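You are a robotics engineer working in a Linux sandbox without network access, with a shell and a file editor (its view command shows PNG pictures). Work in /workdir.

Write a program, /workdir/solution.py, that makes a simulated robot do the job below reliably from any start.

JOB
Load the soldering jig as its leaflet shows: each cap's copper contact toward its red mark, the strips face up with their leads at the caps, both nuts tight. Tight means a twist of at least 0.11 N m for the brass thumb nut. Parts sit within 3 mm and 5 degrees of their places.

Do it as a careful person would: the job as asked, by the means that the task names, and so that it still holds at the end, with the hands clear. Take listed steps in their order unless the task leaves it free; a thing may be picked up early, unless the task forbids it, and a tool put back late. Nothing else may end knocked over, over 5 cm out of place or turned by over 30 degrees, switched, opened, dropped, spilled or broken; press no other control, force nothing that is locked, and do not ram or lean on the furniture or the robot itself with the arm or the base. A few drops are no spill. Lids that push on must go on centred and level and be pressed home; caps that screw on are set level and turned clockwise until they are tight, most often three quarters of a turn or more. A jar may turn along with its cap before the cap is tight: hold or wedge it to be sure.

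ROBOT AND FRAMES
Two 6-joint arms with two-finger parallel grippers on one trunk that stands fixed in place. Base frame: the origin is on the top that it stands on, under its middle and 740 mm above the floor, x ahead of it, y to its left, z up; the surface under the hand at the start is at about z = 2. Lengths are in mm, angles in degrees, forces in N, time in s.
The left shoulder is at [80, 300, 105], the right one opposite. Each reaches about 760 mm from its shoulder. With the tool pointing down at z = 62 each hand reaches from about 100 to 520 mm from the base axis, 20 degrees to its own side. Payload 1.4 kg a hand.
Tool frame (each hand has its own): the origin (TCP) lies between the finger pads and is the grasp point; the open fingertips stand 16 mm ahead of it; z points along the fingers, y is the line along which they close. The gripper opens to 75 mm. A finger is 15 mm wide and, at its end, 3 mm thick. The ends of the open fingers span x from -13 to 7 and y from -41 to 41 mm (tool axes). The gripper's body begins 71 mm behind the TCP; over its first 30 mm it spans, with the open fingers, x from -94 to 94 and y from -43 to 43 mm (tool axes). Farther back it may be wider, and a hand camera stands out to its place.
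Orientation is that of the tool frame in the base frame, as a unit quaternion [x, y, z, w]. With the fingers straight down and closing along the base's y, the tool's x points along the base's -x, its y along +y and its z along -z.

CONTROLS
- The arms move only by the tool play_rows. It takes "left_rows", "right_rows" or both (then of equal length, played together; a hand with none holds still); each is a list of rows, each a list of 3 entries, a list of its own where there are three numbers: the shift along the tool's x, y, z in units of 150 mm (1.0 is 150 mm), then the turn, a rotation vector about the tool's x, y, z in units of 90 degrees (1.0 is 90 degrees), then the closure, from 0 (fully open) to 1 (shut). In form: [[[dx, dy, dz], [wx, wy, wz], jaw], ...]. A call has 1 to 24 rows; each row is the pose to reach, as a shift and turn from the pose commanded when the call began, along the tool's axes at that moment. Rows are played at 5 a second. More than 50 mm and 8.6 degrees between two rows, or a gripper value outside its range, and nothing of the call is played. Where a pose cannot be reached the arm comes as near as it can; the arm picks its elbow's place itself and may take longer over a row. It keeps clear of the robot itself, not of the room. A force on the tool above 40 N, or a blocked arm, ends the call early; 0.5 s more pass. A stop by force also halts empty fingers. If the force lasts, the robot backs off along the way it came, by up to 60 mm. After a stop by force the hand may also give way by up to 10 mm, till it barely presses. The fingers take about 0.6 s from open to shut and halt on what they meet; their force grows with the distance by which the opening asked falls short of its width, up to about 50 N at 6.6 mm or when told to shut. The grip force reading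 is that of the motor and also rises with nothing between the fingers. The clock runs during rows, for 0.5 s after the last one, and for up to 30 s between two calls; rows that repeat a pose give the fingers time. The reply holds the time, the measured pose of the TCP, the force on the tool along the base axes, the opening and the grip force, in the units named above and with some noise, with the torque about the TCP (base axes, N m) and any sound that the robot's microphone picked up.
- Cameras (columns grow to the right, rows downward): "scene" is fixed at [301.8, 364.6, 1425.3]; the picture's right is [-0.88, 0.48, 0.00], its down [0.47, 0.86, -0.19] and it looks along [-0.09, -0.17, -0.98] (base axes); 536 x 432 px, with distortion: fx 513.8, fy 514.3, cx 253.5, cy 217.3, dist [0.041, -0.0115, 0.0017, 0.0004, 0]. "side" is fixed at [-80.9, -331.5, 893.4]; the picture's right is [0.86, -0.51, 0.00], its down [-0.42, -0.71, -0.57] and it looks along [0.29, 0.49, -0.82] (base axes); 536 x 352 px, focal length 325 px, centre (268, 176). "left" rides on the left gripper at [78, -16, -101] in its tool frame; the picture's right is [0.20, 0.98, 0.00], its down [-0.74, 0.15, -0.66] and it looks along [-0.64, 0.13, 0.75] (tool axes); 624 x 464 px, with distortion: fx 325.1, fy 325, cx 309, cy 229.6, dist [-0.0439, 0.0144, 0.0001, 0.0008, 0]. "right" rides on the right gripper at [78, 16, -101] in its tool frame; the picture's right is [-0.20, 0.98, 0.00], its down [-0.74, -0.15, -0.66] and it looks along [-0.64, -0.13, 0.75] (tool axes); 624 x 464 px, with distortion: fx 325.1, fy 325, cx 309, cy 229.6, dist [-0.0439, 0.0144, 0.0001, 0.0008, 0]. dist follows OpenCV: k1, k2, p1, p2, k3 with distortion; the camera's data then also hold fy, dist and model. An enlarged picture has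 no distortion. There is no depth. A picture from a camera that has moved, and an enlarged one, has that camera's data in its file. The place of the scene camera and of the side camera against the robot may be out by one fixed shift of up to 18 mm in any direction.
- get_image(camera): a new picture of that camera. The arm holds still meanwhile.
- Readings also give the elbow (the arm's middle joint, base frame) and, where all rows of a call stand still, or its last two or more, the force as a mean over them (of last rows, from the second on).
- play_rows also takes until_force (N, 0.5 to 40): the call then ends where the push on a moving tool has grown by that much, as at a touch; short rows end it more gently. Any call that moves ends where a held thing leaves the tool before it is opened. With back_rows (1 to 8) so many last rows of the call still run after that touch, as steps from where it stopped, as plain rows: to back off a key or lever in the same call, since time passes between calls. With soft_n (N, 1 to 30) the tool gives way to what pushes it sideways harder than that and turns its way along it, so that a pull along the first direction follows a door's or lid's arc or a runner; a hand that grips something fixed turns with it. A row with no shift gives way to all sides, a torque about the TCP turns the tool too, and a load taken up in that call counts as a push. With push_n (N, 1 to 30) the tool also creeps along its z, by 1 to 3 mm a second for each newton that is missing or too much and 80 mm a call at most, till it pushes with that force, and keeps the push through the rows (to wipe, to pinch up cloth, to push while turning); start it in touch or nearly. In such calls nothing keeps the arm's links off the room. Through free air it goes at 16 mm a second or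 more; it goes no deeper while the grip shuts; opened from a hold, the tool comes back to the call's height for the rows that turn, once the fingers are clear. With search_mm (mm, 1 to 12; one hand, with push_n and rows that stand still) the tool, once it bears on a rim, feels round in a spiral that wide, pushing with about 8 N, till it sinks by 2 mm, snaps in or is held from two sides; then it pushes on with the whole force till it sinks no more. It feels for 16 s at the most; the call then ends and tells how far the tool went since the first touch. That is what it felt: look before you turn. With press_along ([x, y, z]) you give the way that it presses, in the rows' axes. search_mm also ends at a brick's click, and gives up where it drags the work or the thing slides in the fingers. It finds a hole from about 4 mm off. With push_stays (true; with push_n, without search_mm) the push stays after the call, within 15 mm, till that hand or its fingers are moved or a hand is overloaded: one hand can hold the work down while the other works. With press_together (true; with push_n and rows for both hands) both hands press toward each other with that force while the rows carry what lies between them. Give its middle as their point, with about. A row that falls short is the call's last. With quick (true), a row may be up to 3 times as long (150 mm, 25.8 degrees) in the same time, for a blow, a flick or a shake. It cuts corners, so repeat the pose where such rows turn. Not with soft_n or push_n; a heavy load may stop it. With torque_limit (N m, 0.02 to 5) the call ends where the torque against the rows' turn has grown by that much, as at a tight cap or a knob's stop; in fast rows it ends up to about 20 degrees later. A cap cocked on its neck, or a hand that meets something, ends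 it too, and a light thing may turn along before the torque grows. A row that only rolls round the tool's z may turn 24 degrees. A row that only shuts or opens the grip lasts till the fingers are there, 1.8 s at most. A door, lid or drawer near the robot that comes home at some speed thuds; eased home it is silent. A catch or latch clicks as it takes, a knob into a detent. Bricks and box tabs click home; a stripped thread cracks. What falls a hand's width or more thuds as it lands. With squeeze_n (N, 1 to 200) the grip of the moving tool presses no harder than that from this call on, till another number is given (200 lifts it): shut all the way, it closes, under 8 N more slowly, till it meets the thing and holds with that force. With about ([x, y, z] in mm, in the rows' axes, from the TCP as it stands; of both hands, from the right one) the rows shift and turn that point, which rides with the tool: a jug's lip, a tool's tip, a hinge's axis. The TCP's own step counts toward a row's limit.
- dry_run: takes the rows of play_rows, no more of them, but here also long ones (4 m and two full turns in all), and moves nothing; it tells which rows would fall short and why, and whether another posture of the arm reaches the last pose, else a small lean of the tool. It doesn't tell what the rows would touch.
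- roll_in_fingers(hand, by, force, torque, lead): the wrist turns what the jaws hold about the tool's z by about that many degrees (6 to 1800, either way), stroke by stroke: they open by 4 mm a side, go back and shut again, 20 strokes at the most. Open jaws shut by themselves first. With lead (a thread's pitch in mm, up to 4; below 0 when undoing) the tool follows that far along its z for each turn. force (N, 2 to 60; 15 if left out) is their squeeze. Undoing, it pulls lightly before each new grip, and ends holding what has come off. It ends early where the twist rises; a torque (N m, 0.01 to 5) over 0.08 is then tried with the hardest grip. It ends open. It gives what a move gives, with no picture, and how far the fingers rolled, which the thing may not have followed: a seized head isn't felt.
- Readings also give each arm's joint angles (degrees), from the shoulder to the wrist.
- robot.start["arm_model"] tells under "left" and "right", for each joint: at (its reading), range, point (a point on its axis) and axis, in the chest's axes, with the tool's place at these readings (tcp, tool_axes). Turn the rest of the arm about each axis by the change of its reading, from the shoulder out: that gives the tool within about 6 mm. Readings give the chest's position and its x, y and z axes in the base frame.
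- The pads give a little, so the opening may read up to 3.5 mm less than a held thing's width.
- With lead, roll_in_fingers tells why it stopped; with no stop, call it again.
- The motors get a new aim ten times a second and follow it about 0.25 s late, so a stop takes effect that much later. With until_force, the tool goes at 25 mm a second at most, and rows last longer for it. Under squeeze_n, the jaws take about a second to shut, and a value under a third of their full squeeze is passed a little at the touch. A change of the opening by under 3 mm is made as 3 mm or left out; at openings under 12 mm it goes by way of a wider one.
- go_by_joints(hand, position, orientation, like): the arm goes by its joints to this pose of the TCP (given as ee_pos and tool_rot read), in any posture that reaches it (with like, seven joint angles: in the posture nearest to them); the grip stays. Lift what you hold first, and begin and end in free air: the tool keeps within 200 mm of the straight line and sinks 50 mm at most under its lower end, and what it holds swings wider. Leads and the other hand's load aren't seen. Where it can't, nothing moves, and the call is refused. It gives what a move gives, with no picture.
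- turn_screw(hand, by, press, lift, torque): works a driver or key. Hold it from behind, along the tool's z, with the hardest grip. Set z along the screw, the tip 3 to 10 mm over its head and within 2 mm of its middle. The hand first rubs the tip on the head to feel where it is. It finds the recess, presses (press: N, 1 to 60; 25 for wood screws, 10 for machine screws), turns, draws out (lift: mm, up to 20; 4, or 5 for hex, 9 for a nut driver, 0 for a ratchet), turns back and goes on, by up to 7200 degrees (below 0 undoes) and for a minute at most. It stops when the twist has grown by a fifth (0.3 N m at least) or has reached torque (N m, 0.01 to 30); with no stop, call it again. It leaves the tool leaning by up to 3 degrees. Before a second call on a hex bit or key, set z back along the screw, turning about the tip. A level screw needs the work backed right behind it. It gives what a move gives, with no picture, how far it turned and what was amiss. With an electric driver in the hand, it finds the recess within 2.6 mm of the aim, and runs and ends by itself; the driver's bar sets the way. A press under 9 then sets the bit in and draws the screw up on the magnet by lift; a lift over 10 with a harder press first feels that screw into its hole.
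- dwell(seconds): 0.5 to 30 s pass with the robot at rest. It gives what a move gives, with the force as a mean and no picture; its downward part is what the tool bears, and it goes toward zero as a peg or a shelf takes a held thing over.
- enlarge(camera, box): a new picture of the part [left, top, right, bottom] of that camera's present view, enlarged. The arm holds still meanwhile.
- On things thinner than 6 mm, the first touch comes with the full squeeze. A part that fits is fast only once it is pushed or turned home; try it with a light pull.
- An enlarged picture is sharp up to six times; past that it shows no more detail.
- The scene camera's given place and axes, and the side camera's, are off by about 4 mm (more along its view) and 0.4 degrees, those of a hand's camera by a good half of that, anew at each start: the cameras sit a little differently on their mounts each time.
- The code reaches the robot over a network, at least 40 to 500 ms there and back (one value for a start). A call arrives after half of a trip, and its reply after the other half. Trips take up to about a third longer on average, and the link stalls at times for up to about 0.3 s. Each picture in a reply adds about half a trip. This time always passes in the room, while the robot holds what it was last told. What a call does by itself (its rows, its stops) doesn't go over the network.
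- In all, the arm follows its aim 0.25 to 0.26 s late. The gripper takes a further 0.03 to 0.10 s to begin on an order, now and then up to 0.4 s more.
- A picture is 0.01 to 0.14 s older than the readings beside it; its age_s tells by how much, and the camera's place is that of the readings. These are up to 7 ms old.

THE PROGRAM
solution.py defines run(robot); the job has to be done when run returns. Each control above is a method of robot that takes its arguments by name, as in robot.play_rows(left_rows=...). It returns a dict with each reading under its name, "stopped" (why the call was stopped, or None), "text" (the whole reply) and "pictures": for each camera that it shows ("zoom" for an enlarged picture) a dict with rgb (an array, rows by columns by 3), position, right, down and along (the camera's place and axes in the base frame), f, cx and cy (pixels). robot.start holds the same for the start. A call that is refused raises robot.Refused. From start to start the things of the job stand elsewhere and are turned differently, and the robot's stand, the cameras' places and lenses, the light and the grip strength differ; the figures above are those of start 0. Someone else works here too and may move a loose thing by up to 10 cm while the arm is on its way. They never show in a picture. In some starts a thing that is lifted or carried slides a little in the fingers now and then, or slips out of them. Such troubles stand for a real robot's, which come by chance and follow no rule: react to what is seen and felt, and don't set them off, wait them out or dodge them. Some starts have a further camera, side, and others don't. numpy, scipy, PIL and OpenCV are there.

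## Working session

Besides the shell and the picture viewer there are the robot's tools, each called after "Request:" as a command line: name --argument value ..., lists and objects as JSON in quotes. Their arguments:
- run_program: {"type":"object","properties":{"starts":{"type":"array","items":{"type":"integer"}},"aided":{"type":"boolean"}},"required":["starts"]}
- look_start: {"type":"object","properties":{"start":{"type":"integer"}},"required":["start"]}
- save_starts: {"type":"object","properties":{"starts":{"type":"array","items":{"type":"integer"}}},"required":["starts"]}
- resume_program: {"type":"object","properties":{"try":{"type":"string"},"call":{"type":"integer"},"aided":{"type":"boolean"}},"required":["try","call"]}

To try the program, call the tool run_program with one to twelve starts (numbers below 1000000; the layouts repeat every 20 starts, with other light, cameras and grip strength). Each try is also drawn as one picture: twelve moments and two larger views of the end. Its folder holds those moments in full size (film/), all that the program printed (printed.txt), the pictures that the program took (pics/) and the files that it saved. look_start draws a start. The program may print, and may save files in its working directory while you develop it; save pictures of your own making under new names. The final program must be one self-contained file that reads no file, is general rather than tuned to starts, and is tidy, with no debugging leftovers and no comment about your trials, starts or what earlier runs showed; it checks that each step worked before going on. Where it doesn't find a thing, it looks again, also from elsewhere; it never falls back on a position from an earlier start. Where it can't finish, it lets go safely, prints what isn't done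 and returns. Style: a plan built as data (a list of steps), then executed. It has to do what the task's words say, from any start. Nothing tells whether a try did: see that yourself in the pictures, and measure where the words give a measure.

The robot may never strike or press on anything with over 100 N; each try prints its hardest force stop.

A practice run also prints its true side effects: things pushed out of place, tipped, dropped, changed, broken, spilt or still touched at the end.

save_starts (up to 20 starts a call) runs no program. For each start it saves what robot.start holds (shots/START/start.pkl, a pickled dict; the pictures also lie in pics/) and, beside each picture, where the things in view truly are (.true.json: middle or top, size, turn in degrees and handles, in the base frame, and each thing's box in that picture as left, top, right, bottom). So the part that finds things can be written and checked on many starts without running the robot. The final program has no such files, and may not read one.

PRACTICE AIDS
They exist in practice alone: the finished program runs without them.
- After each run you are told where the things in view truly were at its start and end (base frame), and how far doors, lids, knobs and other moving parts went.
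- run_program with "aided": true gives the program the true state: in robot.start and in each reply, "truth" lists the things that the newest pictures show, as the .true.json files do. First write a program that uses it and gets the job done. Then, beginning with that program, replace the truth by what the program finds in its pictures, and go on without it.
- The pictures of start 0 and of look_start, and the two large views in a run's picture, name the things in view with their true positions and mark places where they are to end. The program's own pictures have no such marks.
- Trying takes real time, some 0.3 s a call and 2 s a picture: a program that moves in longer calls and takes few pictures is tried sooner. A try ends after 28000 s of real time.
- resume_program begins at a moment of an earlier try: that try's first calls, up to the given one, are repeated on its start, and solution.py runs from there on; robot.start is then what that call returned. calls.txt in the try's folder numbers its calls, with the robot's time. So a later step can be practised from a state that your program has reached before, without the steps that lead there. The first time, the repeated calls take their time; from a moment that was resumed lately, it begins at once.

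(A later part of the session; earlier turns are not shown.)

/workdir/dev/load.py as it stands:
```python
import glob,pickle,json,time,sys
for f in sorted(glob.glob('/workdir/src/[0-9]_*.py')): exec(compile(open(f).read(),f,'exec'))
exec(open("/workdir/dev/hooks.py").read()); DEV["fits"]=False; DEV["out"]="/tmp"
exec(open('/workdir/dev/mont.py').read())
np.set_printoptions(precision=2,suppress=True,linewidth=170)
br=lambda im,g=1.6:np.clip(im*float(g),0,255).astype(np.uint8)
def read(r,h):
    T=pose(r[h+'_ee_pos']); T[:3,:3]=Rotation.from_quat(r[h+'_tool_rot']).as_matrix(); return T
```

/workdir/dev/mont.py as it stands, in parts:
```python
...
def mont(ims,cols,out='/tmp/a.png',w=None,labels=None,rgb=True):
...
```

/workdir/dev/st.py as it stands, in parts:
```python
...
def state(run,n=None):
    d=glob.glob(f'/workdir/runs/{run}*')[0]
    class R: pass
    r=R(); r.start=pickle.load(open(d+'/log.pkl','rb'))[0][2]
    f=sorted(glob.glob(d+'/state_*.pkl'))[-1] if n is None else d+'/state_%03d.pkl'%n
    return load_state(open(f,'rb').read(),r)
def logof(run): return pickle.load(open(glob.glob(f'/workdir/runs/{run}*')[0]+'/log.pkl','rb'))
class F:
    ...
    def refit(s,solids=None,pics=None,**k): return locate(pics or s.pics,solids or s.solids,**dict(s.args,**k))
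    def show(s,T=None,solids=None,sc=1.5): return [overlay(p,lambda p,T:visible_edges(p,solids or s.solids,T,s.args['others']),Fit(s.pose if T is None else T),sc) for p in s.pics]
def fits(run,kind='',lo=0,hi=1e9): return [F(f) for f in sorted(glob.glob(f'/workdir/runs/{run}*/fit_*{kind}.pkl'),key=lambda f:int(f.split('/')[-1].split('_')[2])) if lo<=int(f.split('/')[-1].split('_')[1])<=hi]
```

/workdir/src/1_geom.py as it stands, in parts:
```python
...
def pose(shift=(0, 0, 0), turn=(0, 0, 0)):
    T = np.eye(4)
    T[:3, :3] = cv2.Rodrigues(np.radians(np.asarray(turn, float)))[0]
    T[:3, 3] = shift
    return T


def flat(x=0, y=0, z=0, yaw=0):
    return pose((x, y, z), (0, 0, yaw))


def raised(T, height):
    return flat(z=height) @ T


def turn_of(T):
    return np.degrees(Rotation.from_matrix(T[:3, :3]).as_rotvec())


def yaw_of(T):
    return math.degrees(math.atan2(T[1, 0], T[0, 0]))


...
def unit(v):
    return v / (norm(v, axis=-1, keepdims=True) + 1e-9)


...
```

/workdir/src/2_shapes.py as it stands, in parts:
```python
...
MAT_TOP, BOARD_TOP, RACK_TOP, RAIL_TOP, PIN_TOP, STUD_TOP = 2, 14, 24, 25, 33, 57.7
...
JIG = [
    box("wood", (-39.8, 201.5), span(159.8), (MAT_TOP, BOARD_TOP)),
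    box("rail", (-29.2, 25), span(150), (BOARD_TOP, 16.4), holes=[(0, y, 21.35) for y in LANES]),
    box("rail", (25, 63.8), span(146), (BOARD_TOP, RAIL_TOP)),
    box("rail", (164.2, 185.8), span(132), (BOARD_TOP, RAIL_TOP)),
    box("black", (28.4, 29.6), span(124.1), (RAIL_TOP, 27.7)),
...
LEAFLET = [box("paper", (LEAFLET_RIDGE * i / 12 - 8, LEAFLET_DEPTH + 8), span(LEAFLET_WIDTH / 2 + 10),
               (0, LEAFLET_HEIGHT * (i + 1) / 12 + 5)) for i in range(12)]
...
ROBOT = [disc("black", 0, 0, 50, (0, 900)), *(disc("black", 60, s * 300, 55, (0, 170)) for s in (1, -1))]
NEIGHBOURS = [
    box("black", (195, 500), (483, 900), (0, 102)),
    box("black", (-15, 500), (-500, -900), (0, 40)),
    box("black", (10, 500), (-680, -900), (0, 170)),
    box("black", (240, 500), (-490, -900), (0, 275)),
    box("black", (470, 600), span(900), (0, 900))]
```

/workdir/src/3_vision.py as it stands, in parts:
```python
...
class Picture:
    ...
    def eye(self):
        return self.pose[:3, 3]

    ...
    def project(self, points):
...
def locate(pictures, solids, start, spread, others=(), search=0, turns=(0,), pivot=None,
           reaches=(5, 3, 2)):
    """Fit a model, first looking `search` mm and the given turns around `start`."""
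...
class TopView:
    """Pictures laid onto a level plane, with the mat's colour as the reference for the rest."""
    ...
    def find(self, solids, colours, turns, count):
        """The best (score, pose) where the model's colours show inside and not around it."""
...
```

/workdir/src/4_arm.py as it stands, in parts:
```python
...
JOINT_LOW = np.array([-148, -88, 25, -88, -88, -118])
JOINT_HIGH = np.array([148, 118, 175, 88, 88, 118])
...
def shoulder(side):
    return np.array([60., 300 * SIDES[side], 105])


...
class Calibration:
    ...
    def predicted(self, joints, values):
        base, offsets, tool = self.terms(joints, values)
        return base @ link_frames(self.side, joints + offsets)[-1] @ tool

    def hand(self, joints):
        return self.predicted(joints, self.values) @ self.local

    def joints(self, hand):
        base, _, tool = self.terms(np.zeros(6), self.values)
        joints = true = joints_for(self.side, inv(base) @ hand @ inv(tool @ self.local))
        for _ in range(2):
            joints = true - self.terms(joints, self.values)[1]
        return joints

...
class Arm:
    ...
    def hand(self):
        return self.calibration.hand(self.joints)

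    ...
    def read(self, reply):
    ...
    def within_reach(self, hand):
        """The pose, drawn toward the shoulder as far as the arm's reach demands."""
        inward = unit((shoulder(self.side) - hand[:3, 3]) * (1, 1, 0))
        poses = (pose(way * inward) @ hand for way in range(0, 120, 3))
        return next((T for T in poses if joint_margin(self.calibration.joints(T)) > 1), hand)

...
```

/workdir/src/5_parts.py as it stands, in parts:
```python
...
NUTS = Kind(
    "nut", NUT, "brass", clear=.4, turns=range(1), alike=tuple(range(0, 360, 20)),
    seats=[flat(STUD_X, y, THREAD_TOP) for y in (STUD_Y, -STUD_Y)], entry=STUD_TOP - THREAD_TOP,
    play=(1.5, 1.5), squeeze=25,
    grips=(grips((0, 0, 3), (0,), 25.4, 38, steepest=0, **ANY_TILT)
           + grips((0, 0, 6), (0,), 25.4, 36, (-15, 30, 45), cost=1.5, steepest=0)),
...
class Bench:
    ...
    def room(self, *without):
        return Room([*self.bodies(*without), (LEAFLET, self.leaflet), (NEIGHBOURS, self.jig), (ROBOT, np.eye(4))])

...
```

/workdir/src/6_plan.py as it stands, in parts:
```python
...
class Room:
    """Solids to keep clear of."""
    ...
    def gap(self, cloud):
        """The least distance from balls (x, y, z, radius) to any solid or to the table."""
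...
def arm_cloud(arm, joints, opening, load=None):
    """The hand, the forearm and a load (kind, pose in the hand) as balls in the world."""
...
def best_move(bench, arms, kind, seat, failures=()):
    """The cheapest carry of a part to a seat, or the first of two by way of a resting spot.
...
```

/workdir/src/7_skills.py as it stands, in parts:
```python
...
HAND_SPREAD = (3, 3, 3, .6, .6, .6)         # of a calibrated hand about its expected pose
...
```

```bash
cd /workdir && echo == 8; grep -n "" runs/027_start8/notes.txt | sed -n '/put the nuts/,$p' | grep -v "settle\|down \|stroke" | head -50 | cut -c1-200; echo == 16;  grep -n "" runs/027_start16/notes.txt | sed -n '/put the nuts/,$p' | grep -v "settle\|down \|stroke\|route" | head -60 | cut -c1-200
```

```text
== 8
354:[480  693] # put the nuts on the studs
355:[489  698]   spotted nut 0.75 0.92 [ 203.34 -262.34    1.94] 0.7
356:[490  699]   spotted nut 0.7 0.92 [ 385.99 -358.82    1.96] 2.65
357:[490  701] move nut None right 7.26 [ 203.34 -262.34    1.94] 25.4 [0. 0.]
358:[492  703]     route 17.05 240 85
359:[495  707]     looked nut [-1.46 -1.06  0.01] [-0.02  0.03 -6.  ] 0.98 46
360:[498  709]     looked nut [ 0.75 -1.76 -0.29] [0.11 0.03 0.01] 0.93 115
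362:[501  711]     at grasp [-0.53  0.1  -0.94] [-0.1  -0.21  0.21] [-0.53  0.17  1.8 ]
363:[502  713]     gripped 24.5 22.3 [-0.4   0.43  0.27] [-0.04  0.04  0.21]
364:[503  714]     route 20.95 None 45
371:[512  727] == checkpoint 512 nut
372:[512  728] move nut 0 left 0.4 [  20. -195.    2.] 25.4 [0. 0.]
373:[513  728]     route 30.01 None 45
374:[516  732]     route 30.06 None 85
375:[519  736]     looked nut [-1.02  0.54  0.04] [ 0.01 -0.01 -6.  ] 0.96 44
376:[522  738]     looked nut [1.73 0.88 0.51] [ 0.07 -0.02  0.39] 0.9 112
378:[525  741]     at grasp [-0.24 -0.67  0.14] [-0.16  0.12 -0.03] [-0.01  0.64  1.4 ]
379:[526  743]     gripped 25.0 23.2 [-0.95 -0.99  1.77] [ 0.14 -0.16 -0.02]
380:[527  744]     route 15.27 None 65
381:[530  749]     jig seen [-0.35 -1.01  0.23] [ 0.07 -0.06 -0.15] 0.89 299
382:[531  750]     held [0.35 0.08 0.33] [0.01 1.68 0.01] 0.91 63
391:[540  761]     jig seen [0.17 0.65 0.18] [-0.12 -0.01  0.22] 0.88 304
392:[541  761]     held [-0.15 -0.03  0.39] [-0.12  1.06 -0.  ] 0.87 60
393:[541  761]     engaged [0.44 0.52 2.83] [ 0.17  1.35 -0.01] [-0.21  0.52  0.55] [([259.0, 275.0, 57.0], -59.0, 2, [50.0, 64.0])]
397:[545  766]     landed [-0.07  0.56  0.02] [1.09 0.05 7.03] [([259.0, 275.0, 53.0], -59.0, 0, [46.0, 59.0])]
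398:[547  768] == checkpoint 547 nut
399:[547  770] move nut None right 12.29 [ 385.99 -358.82    1.96] 25.4 [0.   0.16]
400:[548  771]     route 25.77 None 85
401:[550  774]     route -6.13 240 140
402:[550  774] TROUBLE nut the right arm has no clear way
403:[552  776]     route 37.1 None 45
404:[562  783]   spotted nut 0.7 0.92 [ 385.99 -358.81    1.97] 2.18
405:[562  783] == checkpoint 562 nut
406:[562  785] move nut None right 14.45 [ 385.99 -358.81    1.97] 25.4 [ 0.   -0.16]
407:[564  787]     route 0.85 240 140
408:[564  787] TROUBLE nut the right arm has no clear way
409:[566  788]     route 37.1 None 45
410:[576  795]   spotted nut 0.7 0.92 [ 386.   -358.83    1.96] 3.13
411:[576  795] == checkpoint 576 nut
412:[576  798] move nut None right 17.4 [ 386.   -358.83    1.96] 25.4 [-0.5  0. ]
413:[578  801]     route 18.21 240 65
414:[581  805]     looked nut [-3.12 -3.65 -0.07] [-0.07 -0.13 -5.99] 0.96 48
415:[584  807]     looked nut [ 0.91 -0.34  1.03] [-0.2  -0.34  0.1 ] 0.84 109
417:[587  810]     at grasp [ 0.81  0.47 -0.59] [ 0.    0.27 -0.12] [-0.32  0.03  1.55]
418:[588  812]     gripped 24.5 23.2 [-0.53  0.36  1.2 ] [-0.06 -0.09  0.02]
419:[589  814]     route 24.2 330 65
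425:[597  828] == checkpoint 597 nut
426:[597  828] move nut 1 right 0.4 [  20. -195.    2.] 25.4 [0. 0.]
427:[598  829]     route 18.11 None 45
428:[600  832]     looked nut [-0.35 -0.31 -0.18] [ 0.    0.04 -6.02] 0.98 46
== 16
371:[502  690] # put the nuts on the studs
372:[511  694]   spotted nut 0.8 0.95 [ 246.34 -290.03    1.9 ] 0.76
373:[512  694]   spotted nut 0.79 0.93 [ 314.39 -301.22    1.95] -1.76
374:[512  696] move nut None right 7.55 [ 246.34 -290.03    1.9 ] 25.4 [0. 0.]
376:[517  703]     looked nut [-0.85  0.34 -0.23] [-0.    0.06 -6.02] 0.93 43
377:[520  704]     looked nut [-0.68  0.01 -0.41] [0.01 0.02 0.06] 0.82 91
379:[523  707]     at grasp [-0.92  0.88  1.08] [-0.3  -0.13  0.02] [1.88 0.73 3.55]
380:[524  709]     gripped 24.4 24.9 [-0.28 -0.58  1.39] [ 0.01 -0.04 -0.15]
389:[536  727] == checkpoint 536 nut
390:[536  727] move nut 0 left 0.4 [ 112. -130.   14.] 25.4 [0. 0.]
393:[543  737]     looked nut [1.85 2.25 0.18] [-0. -0.  0.] 0.43 20
394:[543  737] TROUBLE nut the nut is not where it was
396:[556  747]   spotted nut 0.79 0.89 [ 314.36 -301.18    1.95] -2.29
397:[557  747]   spotted nut 0.54 0.95 [ 113.19 -131.27   13.94] 2.61
398:[557  747] == checkpoint 557 nut
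399:[557  748] move nut 0 left 4.6 [ 113.19 -131.27   13.94] 25.4 [0. 0.]
401:[562  754]     looked nut [0.53 0.27 0.26] [-0.   -0.01  6.01] 0.5 23
402:[562  754] TROUBLE nut the nut is not where it was
404:[575  763]   spotted nut 0.79 0.91 [ 314.37 -301.2     1.96] -1.06
405:[576  764]   spotted nut 0.54 0.92 [ 113.19 -131.26   13.94] 2.59
406:[576  764] == checkpoint 576 nut
407:[576  766] move nut None right 7.26 [ 113.19 -131.26   13.94] 25.4 [0. 0.]
409:[581  772]     looked nut [ 0.14 -0.39  0.03] [-0.02  0.    6.  ] 0.53 25
410:[584  774]     looked nut [-0.6   0.27  0.65] [-0.01 -0.09 -3.11] 0.46 51
411:[584  774] TROUBLE nut the nut is not where it was
413:[597  784]   spotted nut 0.79 0.89 [ 314.4  -301.2     1.95] -1.63
414:[598  784]   spotted nut 0.54 0.95 [ 113.22 -131.31   13.94] 2.91
415:[598  784] == checkpoint 598 nut
416:[598  786] move nut 0 left 8.61 [ 113.22 -131.31   13.94] 25.4 [0. 0.]
418:[603  793]     looked nut [0.33 0.47 0.17] [ 0. -0. -0.] 0.51 24
419:[603  793] TROUBLE nut the nut is not where it was
421:[616  802]   spotted nut 0.79 0.91 [ 314.38 -301.2     1.95] -2.19
422:[617  803]   spotted nut 0.55 0.97 [ 113.2  -131.3    13.94] 2.49
423:[617  803] == checkpoint 617 nut
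424:[617  806] move nut None right 11.26 [ 113.2  -131.3    13.94] 25.4 [0. 0.]
426:[622  813]     looked nut [-0.19 -0.17  0.05] [-0.02  0.01  6.  ] 0.51 24
427:[622  813] TROUBLE nut the nut is not where it was
429:[635  824]   spotted nut 0.79 0.91 [ 314.38 -301.19    1.95] -2.11
430:[636  824]   spotted nut 0.54 0.93 [ 113.18 -131.25   13.94] 2.64
431:[636  824] == checkpoint 636 nut
432:[636  827] move nut 0 left 12.6 [ 113.18 -131.25   13.94] 25.4 [0. 0.]
434:[641  835]     looked nut [0.65 0.67 0.2 ] [ 0.   -0.01  0.  ] 0.51 24
435:[641  835] TROUBLE nut the nut is not where it was
437:[654  846]   spotted nut 0.79 0.89 [ 314.39 -301.19    1.95] -1.75
438:[655  846]   spotted nut 0.54 0.93 [ 113.19 -131.26   13.94] 2.63
439:[655  846] == checkpoint 655 nut
440:[655  849] move nut None right 12.85 [ 314.39 -301.19    1.95] 25.4 [0.26 0.  ]
442:[660  856]     looked nut [-1.3  -1.52 -0.06] [-0.01  0.05 -5.99] 0.91 42
443:[663  858]     looked nut [0.43 1.79 0.59] [ 0.03  0.01 -0.02] 0.83 85
447:[668  864]     at grasp [ 1.24  0.88 -3.58] [-0.35  0.04 -0.13] [-1.53  0.25  0.97]
448:[668  864] TROUBLE nut the fingers met something beside the nut
450:[681  875]   spotted nut 0.79 0.89 [ 314.39 -301.18    1.95] -2.11
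451:[682  875]   spotted nut 0.54 0.97 [ 113.21 -131.29   13.94] 2.57
452:[682  875] == checkpoint 682 nut
453:[682  878] move nut None right 13.4 [ 113.21 -131.29   13.94] 25.4 [0.26 0.  ]
455:[687  885]     looked nut [-0.61 -1.06  0.15] [-0.   -0.01  0.  ] 0.41 19
456:[687  885] TROUBLE nut the nut is not where it was
458:[700  896]   spotted nut 0.79 0.93 [ 314.38 -301.21    1.96] -2.09
459:[701  896]   spotted nut 0.54 0.98 [ 113.18 -131.31   13.94] 2.71
460:[701  896] == checkpoint 701 nut
```

```bash
cd /workdir && cat > /tmp/t2.py <<'EOF'
exec(open('dev/st.py').read())
ims=[];lab=[]
for run,lo,hi in (('027_start16',517,520),('027_start16',543,543),('027_start16',581,584),('027_start10',585,590),('027_start5',185,187)):
    for f in fits(run,'',lo,hi):
        if f.name in('NUT','CAP') and f.pics[0].eye[2]<500:
            im=f.show(sc=2)[0]; uv=(f.pics[0].project(f.args['start'][:3,3])*2).astype(int); r=260 if f.pics[0].focal[0]>400 else 130
            im=cv2.copyMakeBorder(im,r,r,r,r,0)[uv[1]:uv[1]+2*r,uv[0]:uv[0]+2*r]
            ims.append(im); lab.append(f'{run[9:]} {f.n} {f.share:.2f}')
mont(ims[:12],4,w=400,labels=lab)
EOF
OPENBLAS_NUM_THREADS=1 python3 /tmp/t2.py; echo == 17;  grep -n "" runs/027_start17/notes.txt | sed -n '/lay the strips/,$p' | grep -v "settle\|route\|spotted" | sed -n 20,100p | cut -c1-200
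```

```text
== 17
236:[329  454]     looked strip [ 0.61  0.66 -0.11] [-0.02 -0.13  0.08] 1.0 446
238:[332  458]     at grasp [ 0.12 -0.37  0.67] [ 0.08 -0.03  0.  ] [-0.24  0.22  1.38]
239:[333  460]     gripped 9.7 27.0 [ 0.04 -0.24  1.33] [-0.03  0.08  0.  ]
241:[337  466]     jig seen [0.13 0.72 0.45] [0.14 0.25 0.16] 0.86 386
242:[338  467]     held [1.07 0.12 0.05] [0.09 0.42 0.26] 0.98 213
244:[340  471]       down 1.2 0.1 [-0.84  0.36  2.35]
245:[341  472]       down 2.4 0.92 [ 0.39 -0.12  5.85]
246:[341  472]     rim [-0.27 -0.35  1.84] [0.03 0.33 0.06] [ 0.39 -0.12  5.85]
248:[344  483]     entered [-0.  1.  0.] 14 [ 0.85  0.72 -1.46] [ 0.19 -0.   -0.05] [1.3  0.08 4.32] [([347.0, 194.0, 28.0], -180.0, 0, [25.0, 31.0])]
249:[346  484] == checkpoint 346 strip
250:[346  485] move strip 1 left 5.5 [  67.91 -253.75   24.36] 10.4 [-0.5  0. ]
252:[349  488]     looked strip [1.88 0.46 0.86] [0.05 0.01 0.22] 0.94 183
253:[352  491]     looked strip [0.73 0.44 0.58] [ 0.09 -0.07  0.06] 0.93 544
255:[355  494]     at grasp [-0.38 -0.07  1.33] [-0.21 -0.14 -0.15] [ 1.96 -6.67  0.95]
256:[356  495]     gripped 9.4 28.6 [-2.93 -3.55 -1.15] [ 0.53 -0.4  -0.45]
258:[360  502]     jig seen [-0.5   0.47  0.77] [-0.08  0.22  0.13] 0.74 745
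259:[361  503]     held [1.59 0.34 0.18] [-0.04  0.65 -0.03] 0.93 263
262:[364  509]       down 1.2 -0.67 [-0.61  0.48  1.96]
263:[365  511]       down 2.4 0.43 [-0.39  0.28  4.51]
264:[366  512]       down 3.6 1.42 [-0.95 -0.01  7.83]
265:[366  512]     rim [-0.8  -0.8   1.42] [ 0.16  0.17 -0.08] [-0.95 -0.01  7.83]
269:[371  527]     entered [-0.  1.  0.] 14 [-0.12  0.43 -1.97] [ 0.22  0.01 -0.13] [ 2.09 -0.34  2.38] [([346.0, 142.0, 28.0], 180.0, 0, [25.0, 31.0])]
270:[373  529] == checkpoint 373 strip
271:[373  529] move strip 2 right 2.12 [  67.67 -377.81   24.32] 10.4 [-0.26  0.  ]
274:[379  540]     looked strip [ 1.7  -2.15 -3.3 ] [0.07 0.49 0.11] 0.86 151
275:[382  542]     looked strip [ 2.78 -0.97 -2.56] [-0.08  0.95 -0.2 ] 0.96 410
277:[385  545]     at grasp [ 0.41 -0.94  0.27] [0.02 0.06 0.2 ] [0.01 0.48 1.21]
278:[386  546]     gripped 9.5 29.5 [ 0.38 -0.64  1.42] [0.   0.19 0.09]
280:[390  553]     jig NOT seen [-1.1  -0.22  0.21] [0.32 0.4  0.04] 0.14 119
281:[391  554]     held [-0.56 -0.1  -0.63] [-0.03  0.97 -0.08] 0.95 185
284:[394  560]       down 1.2 1.18 [-1.27 -2.03  0.34]
285:[395  562]       down 2.4 1.31 [ 0.29 -0.08  1.29]
286:[396  563]       down 3.6 1.2 [-1.04 -1.88  0.34]
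287:[397  564]       down 4.8 0.84 [0.9  0.6  1.34]
288:[398  565]       down 6.0 -0.51 [1.34 1.35 1.01]
289:[399  566]       down 7.2 0.14 [0.89 0.79 1.27]
290:[400  567]       down 8.4 -1.2 [ 0.1  -0.23  0.49]
291:[400  567] TROUBLE strip the jig was not felt where it was seen
294:[404  575]       down 1.5 -0.69 [-0.77  0.31  1.45]
295:[405  576]       down 3.0 -0.71 [-0.6   0.08  1.44]
296:[406  577]       down 4.5 -0.6 [-0.17  0.01  1.47]
297:[407  578]       down 6.0 -0.39 [-0.39  0.02  1.43]
298:[408  579]       down 7.5 -0.87 [0.11 0.07 1.14]
299:[409  580]       down 9.0 -0.87 [-0.76 -0.38  1.01]
300:[410  581]       down 10.5 -1.16 [0.55 0.   0.91]
301:[411  582]       down 12.0 -0.15 [ 1.   -0.6   7.08]
309:[430  596] == checkpoint 430 strip
310:[430  596] move strip 2 right 2.12 [  67.85 -346.64   24.39] 10.4 [-0.26  0.  ]
312:[434  600]     looked strip [ 0.59 -2.45 -3.31] [ 0.09  0.31 -0.04] 0.85 152
313:[437  602]     looked strip [ 2.14 -0.48 -2.3 ] [ 0.04  0.56 -0.07] 0.89 378
315:[440  605]     at grasp [ 0.6  -0.59 -0.52] [0.2  0.29 0.13] [-0.32 -0.24  0.71]
316:[441  606]     gripped 9.5 25.8 [ 0.78 -0.68  0.51] [-0.04  0.18  0.17]
318:[445  613]     jig NOT seen [-0.66  0.3  -0.85] [ 0.16  0.1  -0.08] 0.13 112
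319:[446  613]     held [ 0.08 -0.03 -0.88] [-0.08  0.59  0.15] 0.85 170
323:[450  622]       down 1.2 2.79 [ 0.07 -0.41  0.55]
324:[451  623]       down 2.4 -0.43 [1.34 2.26 0.48]
325:[452  624]       down 3.6 -0.27 [2.16 3.58 0.77]
326:[453  625]       down 4.8 0.5 [1.77 2.43 0.84]
327:[454  626]       down 6.0 1.26 [1.   0.94 0.93]
328:[455  627]       down 7.2 0.51 [1.87 2.52 1.14]
329:[456  628]       down 8.4 -0.0 [1.79 2.43 1.01]
330:[456  628] TROUBLE strip the jig was not felt where it was seen
333:[460  636]       down 1.5 -0.02 [-0.26 -0.03  1.34]
334:[461  637]       down 3.0 0.16 [-0.3   0.08  1.32]
335:[462  638]       down 4.5 0.28 [-0.1  -0.02  1.19]
336:[463  639]       down 6.0 0.68 [-0.1   0.09  1.87]
337:[464  640]       down 7.5 -0.5 [0.08 0.17 1.71]
338:[465  641]       down 9.0 -0.31 [-0.1   0.31  1.25]
339:[466  642]       down 10.5 -0.2 [-0.32 -0.13  1.63]
340:[467  643]       down 12.0 0.2 [0.56 0.   3.07]
341:[468  644]       down 13.5 1.3 [-1.64 -0.48  7.79]
349:[487  658] == checkpoint 487 strip
350:[487  658] move strip 2 right 2.12 [  67.89 -284.8    24.33] 10.4 [-0.26  0.  ]
352:[491  662]     looked strip [ 1.53 -1.3  -3.61] [ 0.07  0.46 -0.14] 0.88 153
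353:[494  664]     looked strip [ 1.59 -0.49 -2.44] [-0.06  0.74 -0.05] 0.97 421
355:[497  667]     at grasp [ 0.1  -0.08  0.18] [ 0.14 -0.12  0.04] [-0.37  0.14  1.55]
356:[498  669]     gripped 9.7 28.0 [ 0.47 -0.67  1.1 ] [ 0.11 -0.12 -0.07]
358:[502  675]     jig NOT seen [-0.96  0.01 -0.27] [ 0.15  0.37 -0.08] 0.13 109
359:[503  676]     held [ 0.57 -0.07 -0.81] [ 0.05  0.72 -0.14] 0.95 197
363:[507  683]       down 1.2 -0.65 [-0.47 -0.81 -0.02]
364:[508  684]       down 2.4 0.21 [-0.99 -0.89  0.28]
```

View /tmp/a.png

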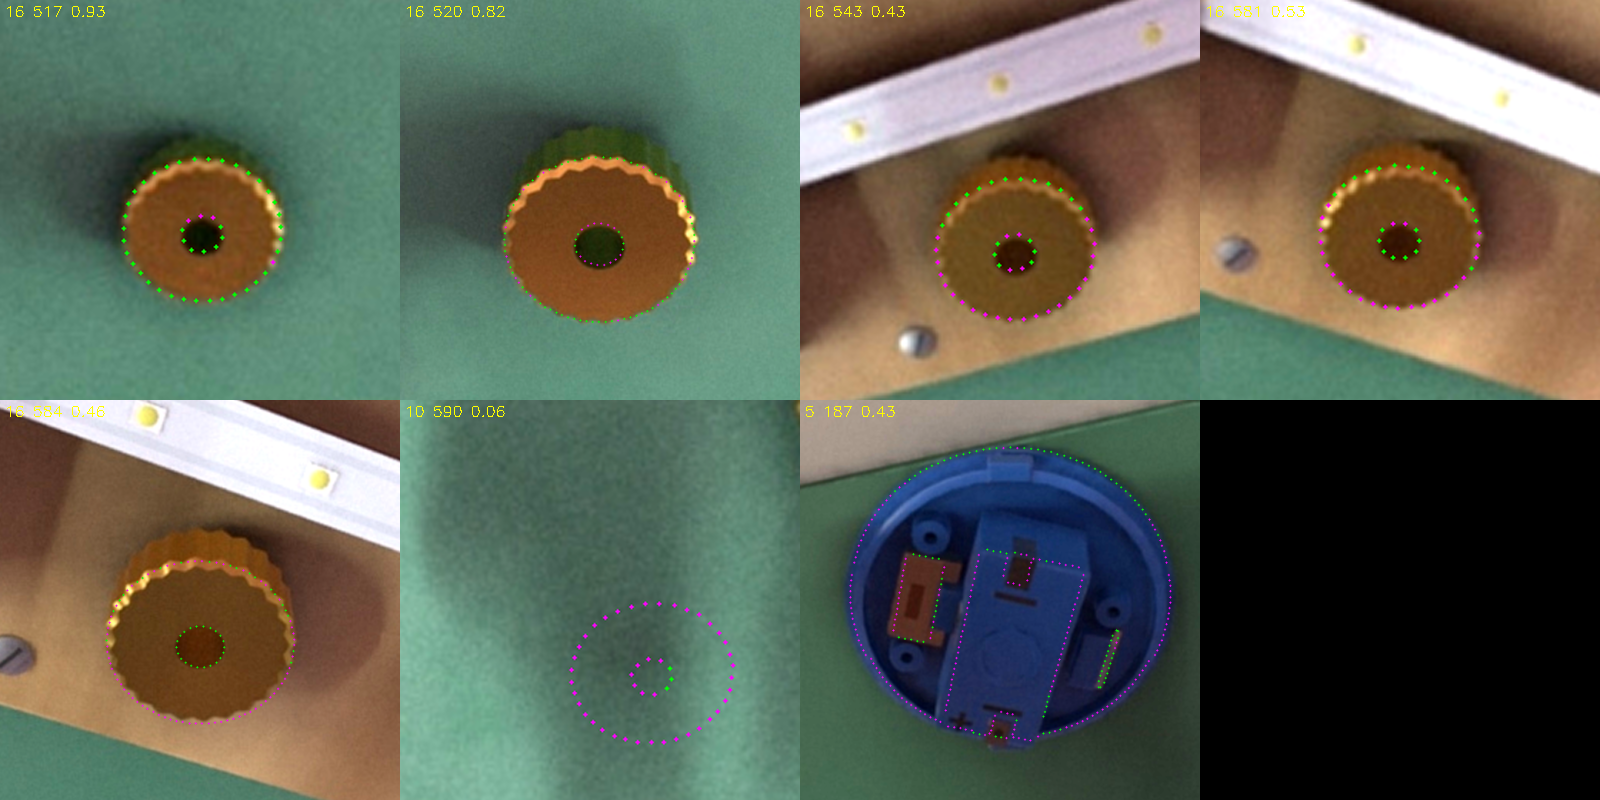

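```bash
cd /workdir && grep "jig seen\|jig NOT\|finger" runs/027_start17/notes.txt | head -14 | cut -c1-200; cat > /tmp/t2.py <<'EOF'
exec(open('dev/st.py').read())
ims=[];lab=[]
for f in fits('027_start17','JIG',36,50)+fits('027_start17','JIG',390,390):
    if f.args['search'] or f.n>300:
        ims+=f.show(sc=1); lab.append(f'{f.n} {f.share:.2f}')
f=fits('027_start17','JIG',390,390)[0]; hand=f.args['pivot']
g=f.refit(search=15,spread=np.multiply(HAND_SPREAD,3),turns=(-2,0,2)); ims+=f.show(g.pose,sc=1); lab.append('%.2f'%g.share)
print(g.share,g.matched,(f.args['start']@inv(g.pose)@hand-hand)[:3,3],turn_of(f.args['start']@inv(g.pose)))
mont(ims,4,w=460,labels=lab)
w=state('027_start17',430)
for a in w.arms:
    c=a.calibration; print(a.side,c.values)
    for q,s in c.sightings:
        T=inv(s)@c.predicted(q,c.values); print('  ',q.round(),T[:3,3],turn_of(T))
print(w.arms[1].calibration.joints(hand))
EOF
OPENBLAS_NUM_THREADS=1 python3 /tmp/t2.py
```

```text
[4    4] fingertips left [-1.91 -0.22 -0.27] 1.0
[8    9] fingertips right [ 0.98 -0.63 -0.07] 1.0
[37   39]     jig seen [ 0.11 56.4  -5.25] [-3.19  0.62  2.46] 0.77 731
[40   44]     jig NOT seen [ -4.07 -65.09   3.8 ] [-1.77  0.87  0.47] 0.48 185
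[42   47]     jig seen [  4.26 -42.19  -2.9 ] [-3.36 -0.07  0.24] 0.91 882
[44   51]     jig seen [ 15.73 -17.45  -6.18] [-0.82  4.37 -0.13] 0.56 419
[46   54]     jig seen [  0.31 -12.03   3.33] [ 0.19  0.34 -0.28] 0.96 444
[49   58]     jig seen [-3.35 -2.18  2.74] [ 0.22 -0.57  0.18] 0.92 493
[56   69]     jig NOT seen [-1.28 -5.91 -2.7 ] [ 1.78  1.3  -0.38] 0.55 481
[58   73]     jig seen [-2.25  8.92 -3.02] [-1.83  0.29 -0.47] 0.76 315
[60   77]     jig seen [ 9.42 11.07 -2.51] [ 2.88 -1.07 -0.07] 0.87 657
[62   80]     jig seen [3.45 0.9  3.49] [ 0.22 -0.08  0.47] 0.81 517
[65   87]     jig seen [ 2.59 -0.42  0.29] [ 0.78 -0.57  0.26] 0.8 431
[68   93]     jig seen [-1.36 -0.56 -0.16] [ 0.28 -0.23 -0.04] 0.89 658
0.8384512683578104 628 [ 4.63 -2.13  8.92] [ 0.25 -0.41 -0.05]
left [ 5.92 12.33 -1.8   0.23 -1.13  0.77  0.49  0.34  1.8  -1.3   1.08  0.11  0.35  1.56 -2.99  0.51  1.53 -0.85 -0.3  -0.18  0.03]
   [ 18. -13. 113.  76. -15.  78.] [ 0.03  0.51 -2.16] [ 0.16  0.25 -0.26]
   [-72.  34.  57.  84.  16. -72.] [-1.78  0.94  0.88] [-0.12 -0.12 -0.27]
   [ -10.    4.  102.   69.  -14. -102.] [ 0.25  0.1  -0.14] [0.02 0.03 0.02]
   [-71.  17.  86.  69.  15. 109.] [-0.57 -0.04 -0.18] [-0.15  0.04 -0.02]
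   [ -48.   -4.  110.   66.  -14. -109.] [-0.68 -0.74 -0.57] [-0.06  0.17 -0.21]
   [-64.  30.  84.  64.   0.  26.] [-0.03 -0.19 -0.17] [0.03 0.02 0.06]
   [-49.  20. 100.  58.  -0. -50.] [ 0.84 -0.29 -0.04] [0.07 0.03 0.06]
   [-35.   5. 118.  55.   0. -35.] [ 0.45 -0.04  0.37] [-0.01 -0.04  0.11]
   [ -17.  -14.  136.   56.    1. -107.] [0.53 0.52 0.15] [ 0.02 -0.01  0.12]
   [-19.  17. 104.  57.   1. -20.] [ 0.15 -0.51  0.41] [ 0.12 -0.2   0.13]
   [-36.  -3. 127.  28.  17. -33.] [ 0.18 -0.19  0.68] [-0.03 -0.11  0.15]
right [ 9.3  12.99  2.3  -0.06 -0.02  1.46  1.7   0.33  1.84 -0.5  -1.1   0.13  0.03 -0.13  0.12 -1.06 -3.94  0.86  0.19 -0.06 -0.02]
   [ 52.  13.  88.  67.   9. -37.] [45.59 -0.21 -3.98] [-0.92  0.22  0.27]
   [ 70.  21.  77.  71. -10.  41.] [-0.09  2.23  3.96] [-0.01  0.27 -0.03]
   [  70.   25.   74.   73.  -13. -108.] [-5.95 -0.78 -6.85] [0.42 3.57 0.12]
   [ 73. -23. 124.  79. -14. -74.] [-2.25 -6.78  0.81] [ 0.08  0.01 -0.22]
   [ 58. -13. 112.  69. -12.  60.] [-2.64 -0.1   3.3 ] [0.35 0.54 0.16]
[ 55.    45.85  54.7   66.89 -11.69  56.76]
```

View /tmp/a.png

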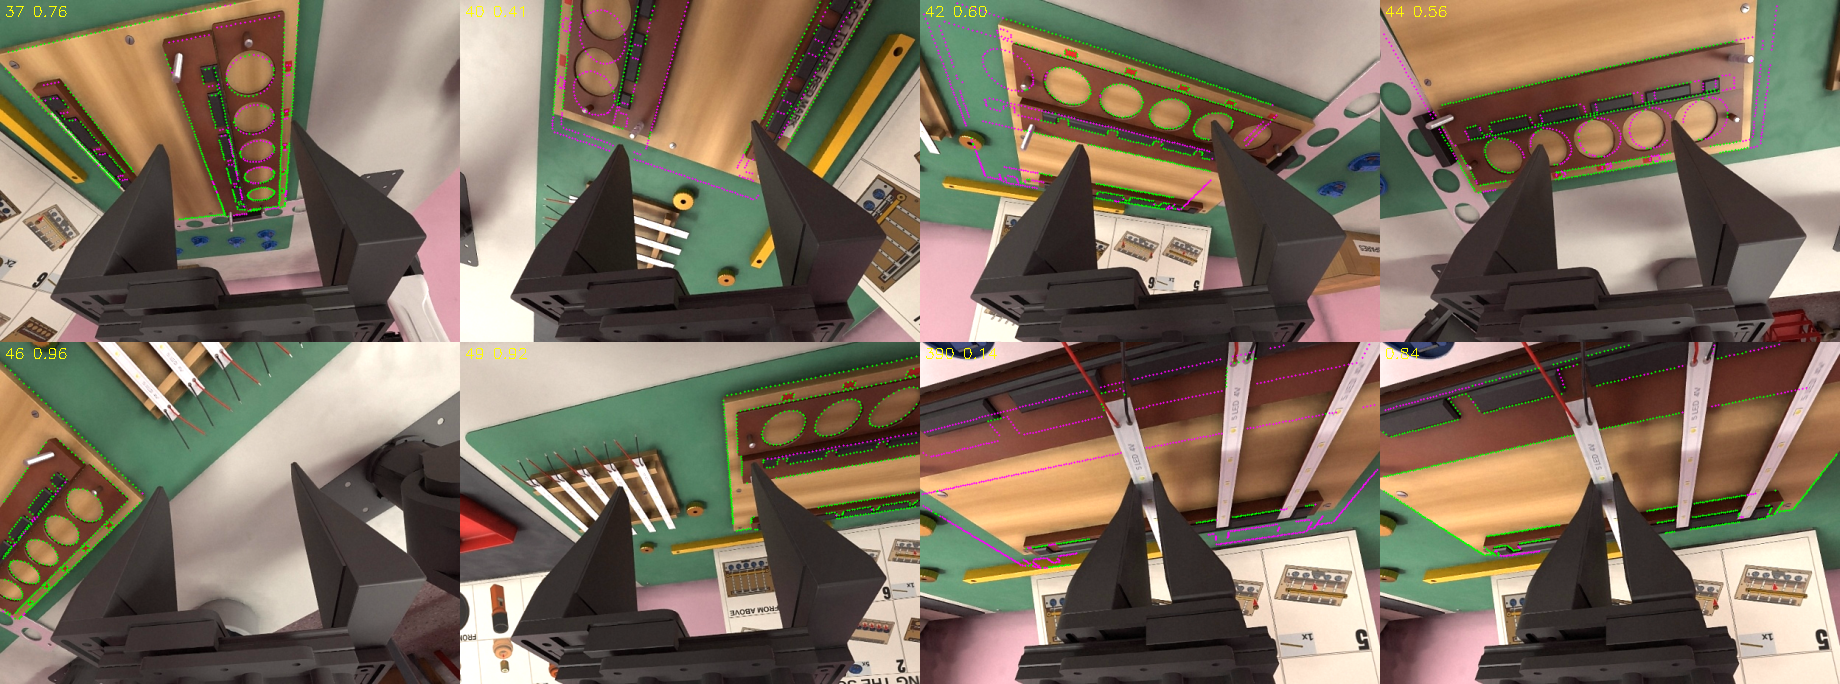

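```bash
cd /workdir && cat > /tmp/t3.py <<'EOF'
exec(open('dev/st.py').read())
rng=np.random.default_rng(int(sys.argv[1]))
def score(f): return f.matched*(2-1/max(f.share,.01))
SP=np.multiply(HAND_SPREAD,(6,6,6,7,7,7))
def L(f,start,hand,pic,search=0,turns=(0,),reaches=(10,6,4,2)): return locate([pic],JIG,start,SP,f.args['others'],search=search,turns=turns,pivot=hand,reaches=reaches)
def lanes(f,b,hand,pic):
    return max([b]+[L(f,b.pose@flat(y=y),hand,pic) for y in (-52,0,52)],key=score)
res={}
for run in sys.argv[2:]:
    fs=[f for f in fits(run,'JIG',30,70) if f.args['search']==45]
    for f in fs:
        pic=f.pics[0]; hand=f.args['pivot']
        ref=lanes(f,max([L(f,f.args['start']@flat(y=y),hand,pic,25,(-4,0,4),(16,10,6,4,2)) for y in range(-60,61,15)],key=score),hand,pic)
        if ref.matched<500: continue
        out=[]
        for k in range(5):
            D=hand@pose(rng.normal(0,(8,13,5)),rng.normal(0,2.6,3))@inv(hand); S=D@ref.pose
            def top():
                v=TopView([pic],S,((-190,350),(-310,310)),BOARD_TOP,4)
                return v.find(JIG,("wood","rail"),range(-10,11,2),1)[0][1]
            W=(24,18,13,9,6,4,2)
            ways=dict(a=lambda:[L(f,S@flat(y=y),hand,pic,25,(-4,0,4)) for y in range(-45,46,15)],
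                      b=lambda:[L(f,S@flat(y=y),hand,pic,30,(-6,-2,2,6),W) for y in (-26,-9,9,26)],
                      c=lambda:[L(f,top(),hand,pic,0,(0,),W)],
                      d=lambda:(lambda T:[L(f,T@flat(y=y),hand,pic,0,(0,),W) for y in (-17,0,17)])(top()),
                      e=lambda:(lambda T:[L(f,T@flat(y=y),hand,pic,12,(-3,0,3),W) for y in (-17,0,17)])(top()))
            for n,way in ways.items():
                t0=time.time(); b=lanes(f,max(way(),key=score),hand,pic); ok=norm((b.pose-ref.pose)[:3,3])<3
                res.setdefault(n,[]).append((ok,b.share,time.time()-t0))
                if not ok: out.append('%s%d:%.2f'%(n,k,b.share))
        print(run,f.n,'%.2f %d'%(ref.share,ref.matched),*out,flush=True)
for n,r in res.items(): r=np.array(r); print(n,len(r),r[:,0].mean(),r[:,2].mean())
EOF
export OPENBLAS_NUM_THREADS=1; (python3 /tmp/t3.py 1 027_start0 027_start2 027_start4 027_start5 027_start7 > /tmp/o1.txt 2>&1 & python3 /tmp/t3.py 2 027_start8 027_start10 027_start14 027_start16 027_start17 > /tmp/o2.txt 2>&1; wait); cat /tmp/o1.txt /tmp/o2.txt
```

```text
027_start0 37 0.94 765
027_start0 54 0.89 689 a0:0.40 c3:0.50
027_start2 37 0.95 806
027_start2 52 0.84 814
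027_start4 37 0.91 833 c0:0.43 d0:0.78
027_start4 54 0.84 728 c1:0.31 d1:0.31 c2:0.39 d2:0.39 e2:0.39
027_start5 37 0.92 842
027_start5 54 0.83 738
027_start7 37 0.92 846
027_start7 54 0.85 804
a 50 0.98 1.6199726819992066
b 50 1.0 1.6523963975906373
c 50 0.92 0.4744744777679443
d 50 0.94 0.8139050102233887
e 50 0.98 1.0544559621810914
027_start8 37 0.91 849
027_start8 53 0.90 737 c4:0.46
027_start10 37 0.91 799 a1:0.40
027_start10 54 0.86 785
027_start14 37 0.96 845
027_start14 55 0.92 874
027_start16 37 0.88 725
027_start16 52 0.70 640 a1:0.54 a3:0.32
027_start17 37 0.93 842 a4:0.59
027_start17 56 0.91 853 a2:0.26 b2:0.30
a 50 0.9 1.5995674848556518
b 50 0.98 1.6178598165512086
c 50 0.98 0.4659041166305542
d 50 1.0 0.8034325790405273
e 50 1.0 1.0554656076431275
```

```bash
cd /workdir && cat > /tmp/t2.py <<'EOF'
exec(open('dev/st.py').read())
w=state('027_start8',547); b=w.bench
print('leaflet',(inv(b.jig)@b.leaflet)[:2,3],yaw_of(b.leaflet))
m=best_move(b,w.arms,NUTS,1); a=m.arm; room=b.room(m.part); print(m.cost,a.side,m.origin[:3,3],yaw_of(m.origin))
def who(c):
    o=[]
    for n,(s,T) in zip(['jig','leaf','nb','robot'],[(JIG,b.jig),(LEAFLET,b.leaflet),(NEIGHBOURS,b.jig),(ROBOT,np.eye(4))]):
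        try: o.append('%s %.1f'%(n,Room([(s,T)]).gap(c)))
        except Exception as e: pass
    return o
for h in (0,24,35,45,60,80):
    T=raised(m.origin@m.grip.hand,h); q=a.calibration.joints(T); W=a.within_reach(T)
    print(h,q.round(),(W-T)[:2,3],[who(arm_cloud(a,a.calibration.joints(W),o)) for o in (38,75)])
# start 2
lg=logof('027_start2'); r=[l[2] for l in lg if 'left_ee_pos' in l[2]][-1]; print(r['left_ee_pos'],r['left_joint angles'])
import re
L=[]
for s in (0,4,5,8,10,16):
    for l in open(f'runs/027_start{s}/notes.txt'):
        if 'jig seen' in l or 'jig NOT' in l:
            n=int(l[1:].split()[0]); v=[float(x) for x in re.findall(r'-?\d+\.?\d*(?:e-?\d+)?',l.split('seen')[1])]
            if n>70: L.append((s,n,norm(v[:3]),norm(v[3:6]),v[6],v[7]))
L=np.array(L); print(len(L),np.percentile(L[:,2:],(0,1,5,50,95,99,100),axis=0)); print(L[L[:,4]<.66])
EOF
OPENBLAS_NUM_THREADS=1 python3 /tmp/t2.py
```

```text
leaflet [281. -12.] -0.02806182114184368
12.293530440021827 right [ 587.62 -224.04    1.96] -97.34632301423422
0 [  5.  56.  46.  69.  -2. 105.] [0. 0.] [['jig 1.5', 'leaf 1.5', 'nb 1.5', 'robot 1.5'], ['jig -1.4', 'leaf -1.4', 'nb -1.4', 'robot -1.4']]
24 [  5.  57.  39.  75.  -2. 105.] [0. 0.] [['jig 25.5', 'leaf 13.1', 'nb 13.2', 'robot 25.5'], ['jig 22.6', 'leaf 13.1', 'nb 13.2', 'robot 22.6']]
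35 [  5.  58.  34.  79.  -2. 105.] [0. 0.] [['jig 36.5', 'leaf 13.1', 'nb 13.2', 'robot 36.5'], ['jig 33.6', 'leaf 13.1', 'nb 13.2', 'robot 33.6']]
45 [  5.  60.  29.  83.  -2. 105.] [0. 0.] [['jig 46.5', 'leaf 13.1', 'nb 13.2', 'robot 46.5'], ['jig 43.6', 'leaf 13.1', 'nb 13.2', 'robot 43.6']]
60 [  5.  65.  14.  92.  -2. 105.] [-5.94 -0.86] [['jig 61.5', 'leaf 14.0', 'nb 12.3', 'robot 61.5'], ['jig 58.6', 'leaf 14.0', 'nb 12.3', 'robot 58.6']]
80 [  5.  63.  14.  94.  -2. 105.] [-17.82  -2.57] [['jig 81.5', 'leaf 19.2', 'nb 12.0', 'robot 81.5'], ['jig 78.6', 'leaf 19.2', 'nb 12.0', 'robot 78.6']]
[198.7, -65.9, 130.8] [70.2, 27.0, 0.0, 68.6, 80.6, 106.2, 70.9]
128 [[  0.17   0.04   0.4  106.  ]
 [  0.23   0.06   0.51 128.7 ]
 [  0.36   0.09   0.57 154.  ]
 [  1.01   0.2    0.84 396.  ]
 [  2.55   0.52   0.94 688.35]
 [  3.93   0.71   0.98 854.61]
 [  4.94   1.69   0.99 915.  ]]
[[  4.   866.     1.57   0.46   0.64 136.  ]
 [  5.   575.     1.79   0.26   0.53 106.  ]
 [  5.   587.     3.68   0.63   0.4  126.  ]
 [  5.   740.     1.28   0.14   0.59 207.  ]
 [  5.   885.     0.89   0.17   0.58 193.  ]
 [  5.   918.     0.7    0.2    0.6  193.  ]
 [ 10.   746.     0.94   0.17   0.54 150.  ]
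 [ 10.   876.     0.43   0.22   0.55 150.  ]
 [ 10.   981.     0.17   0.32   0.52 150.  ]
 [ 16.   102.     4.94   1.69   0.51 289.  ]
 [ 16.   356.     1.89   0.28   0.57 514.  ]]
```

```bash
cd /workdir && cat >> /tmp/t2.py <<'EOF'
goal=a.within_reach(raised(m.origin@m.grip.hand,35))
def lifted(T, height): return raised(T, max(0, height - T[2, 3]))
def drawn_in(T, radius):
    outward = T[:2, 3] - shoulder(a.side)[:2]
    return flat(*unit(outward) * min(0, radius - norm(outward))) @ T
def wl(T): return np.clip(a.calibration.joints(a.within_reach(T)), JOINT_LOW + 1, JOINT_HIGH - 1)
for radius,height in ((330,65),(240,65),(240,110)):
    over=[lifted(a.hand,height),lifted(goal,height)]; over[1:1]=[drawn_in(T,radius) for T in over]
    route=[wl(T) for T in over]; print(radius,height,np.round(route))
    for A,B in zip(route,route[1:]):
        g=[(room.gap(arm_cloud(a,q,75)),q) for q in np.linspace(A,B,12)]; v,q=min(g,key=lambda x:x[0]); print('   ',round(v,1),q.round(),a.calibration.hand(q)[:3,3],who(arm_cloud(a,q,75)))
EOF
OPENBLAS_NUM_THREADS=1 python3 /tmp/t2.py | tail -22
```

```text
 [ 16.   356.     1.89   0.28   0.57 514.  ]]
330 65 [[-103.   -7.  107.   81.   -1.    5.]
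 [-103.   -7.  107.   81.   -1.    5.]
 [   2.    5.  111.   56.   -1.  103.]
 [   5.   58.   29.   84.   -2.  105.]]
    69.7 [-103.   -7.  107.   81.   -1.    5.] [   7.72 -490.29  129.77] ['leaf 127.0', 'nb 127.0', 'robot 69.7']
    -9.9 [-65.  -3. 108.  72.  -1.  41.] [ 174.88 -507.85  105.03] ['leaf 101.4', 'nb -9.9', 'robot 89.7']
    -5.3 [  2.  10. 103.  58.  -1. 103.] [ 410.67 -250.89   73.35] ['jig 64.7', 'leaf 64.7', 'nb -5.3', 'robot 64.7']
240 65 [[-103.   -7.  107.   81.   -1.    5.]
 [-103.   -7.  107.   81.   -1.    5.]
 [  -1.  -15.  129.   58.   -1.  100.]
 [   5.   58.   29.   84.   -2.  105.]]
    69.7 [-103.   -7.  107.   81.   -1.    5.] [   7.72 -490.29  129.77] ['leaf 127.0', 'nb 127.0', 'robot 69.7']
    9.1 [-66. -10. 115.  72.  -1.  40.] [ 157.52 -479.48  104.34] ['leaf 100.6', 'nb 9.1', 'robot 60.3']
    -10.9 [  1.  11.  93.  67.  -1. 102.] [ 422.24 -256.5   110.93] ['leaf 102.2', 'nb -10.9', 'robot 102.2']
240 110 [[-103.   -7.  107.   81.   -1.    5.]
 [-103.   -7.  107.   81.   -1.    5.]
 [  -1.  -16.  119.   68.   -1.  100.]
 [   4.   48.   37.   86.   -1.  105.]]
    69.7 [-103.   -7.  107.   81.   -1.    5.] [   7.72 -490.29  129.77] ['leaf 127.0', 'nb 127.0', 'robot 69.7']
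    18.8 [-66. -10. 111.  76.  -1.  40.] [ 156.66 -478.04  120.88] ['leaf 117.2', 'nb 18.8', 'robot 68.5']
    -11.8 [  1.   7.  89.  75.  -1. 102.] [ 401.76 -257.39  146.74] ['leaf 138.1', 'nb -11.8', 'robot 138.1']
```

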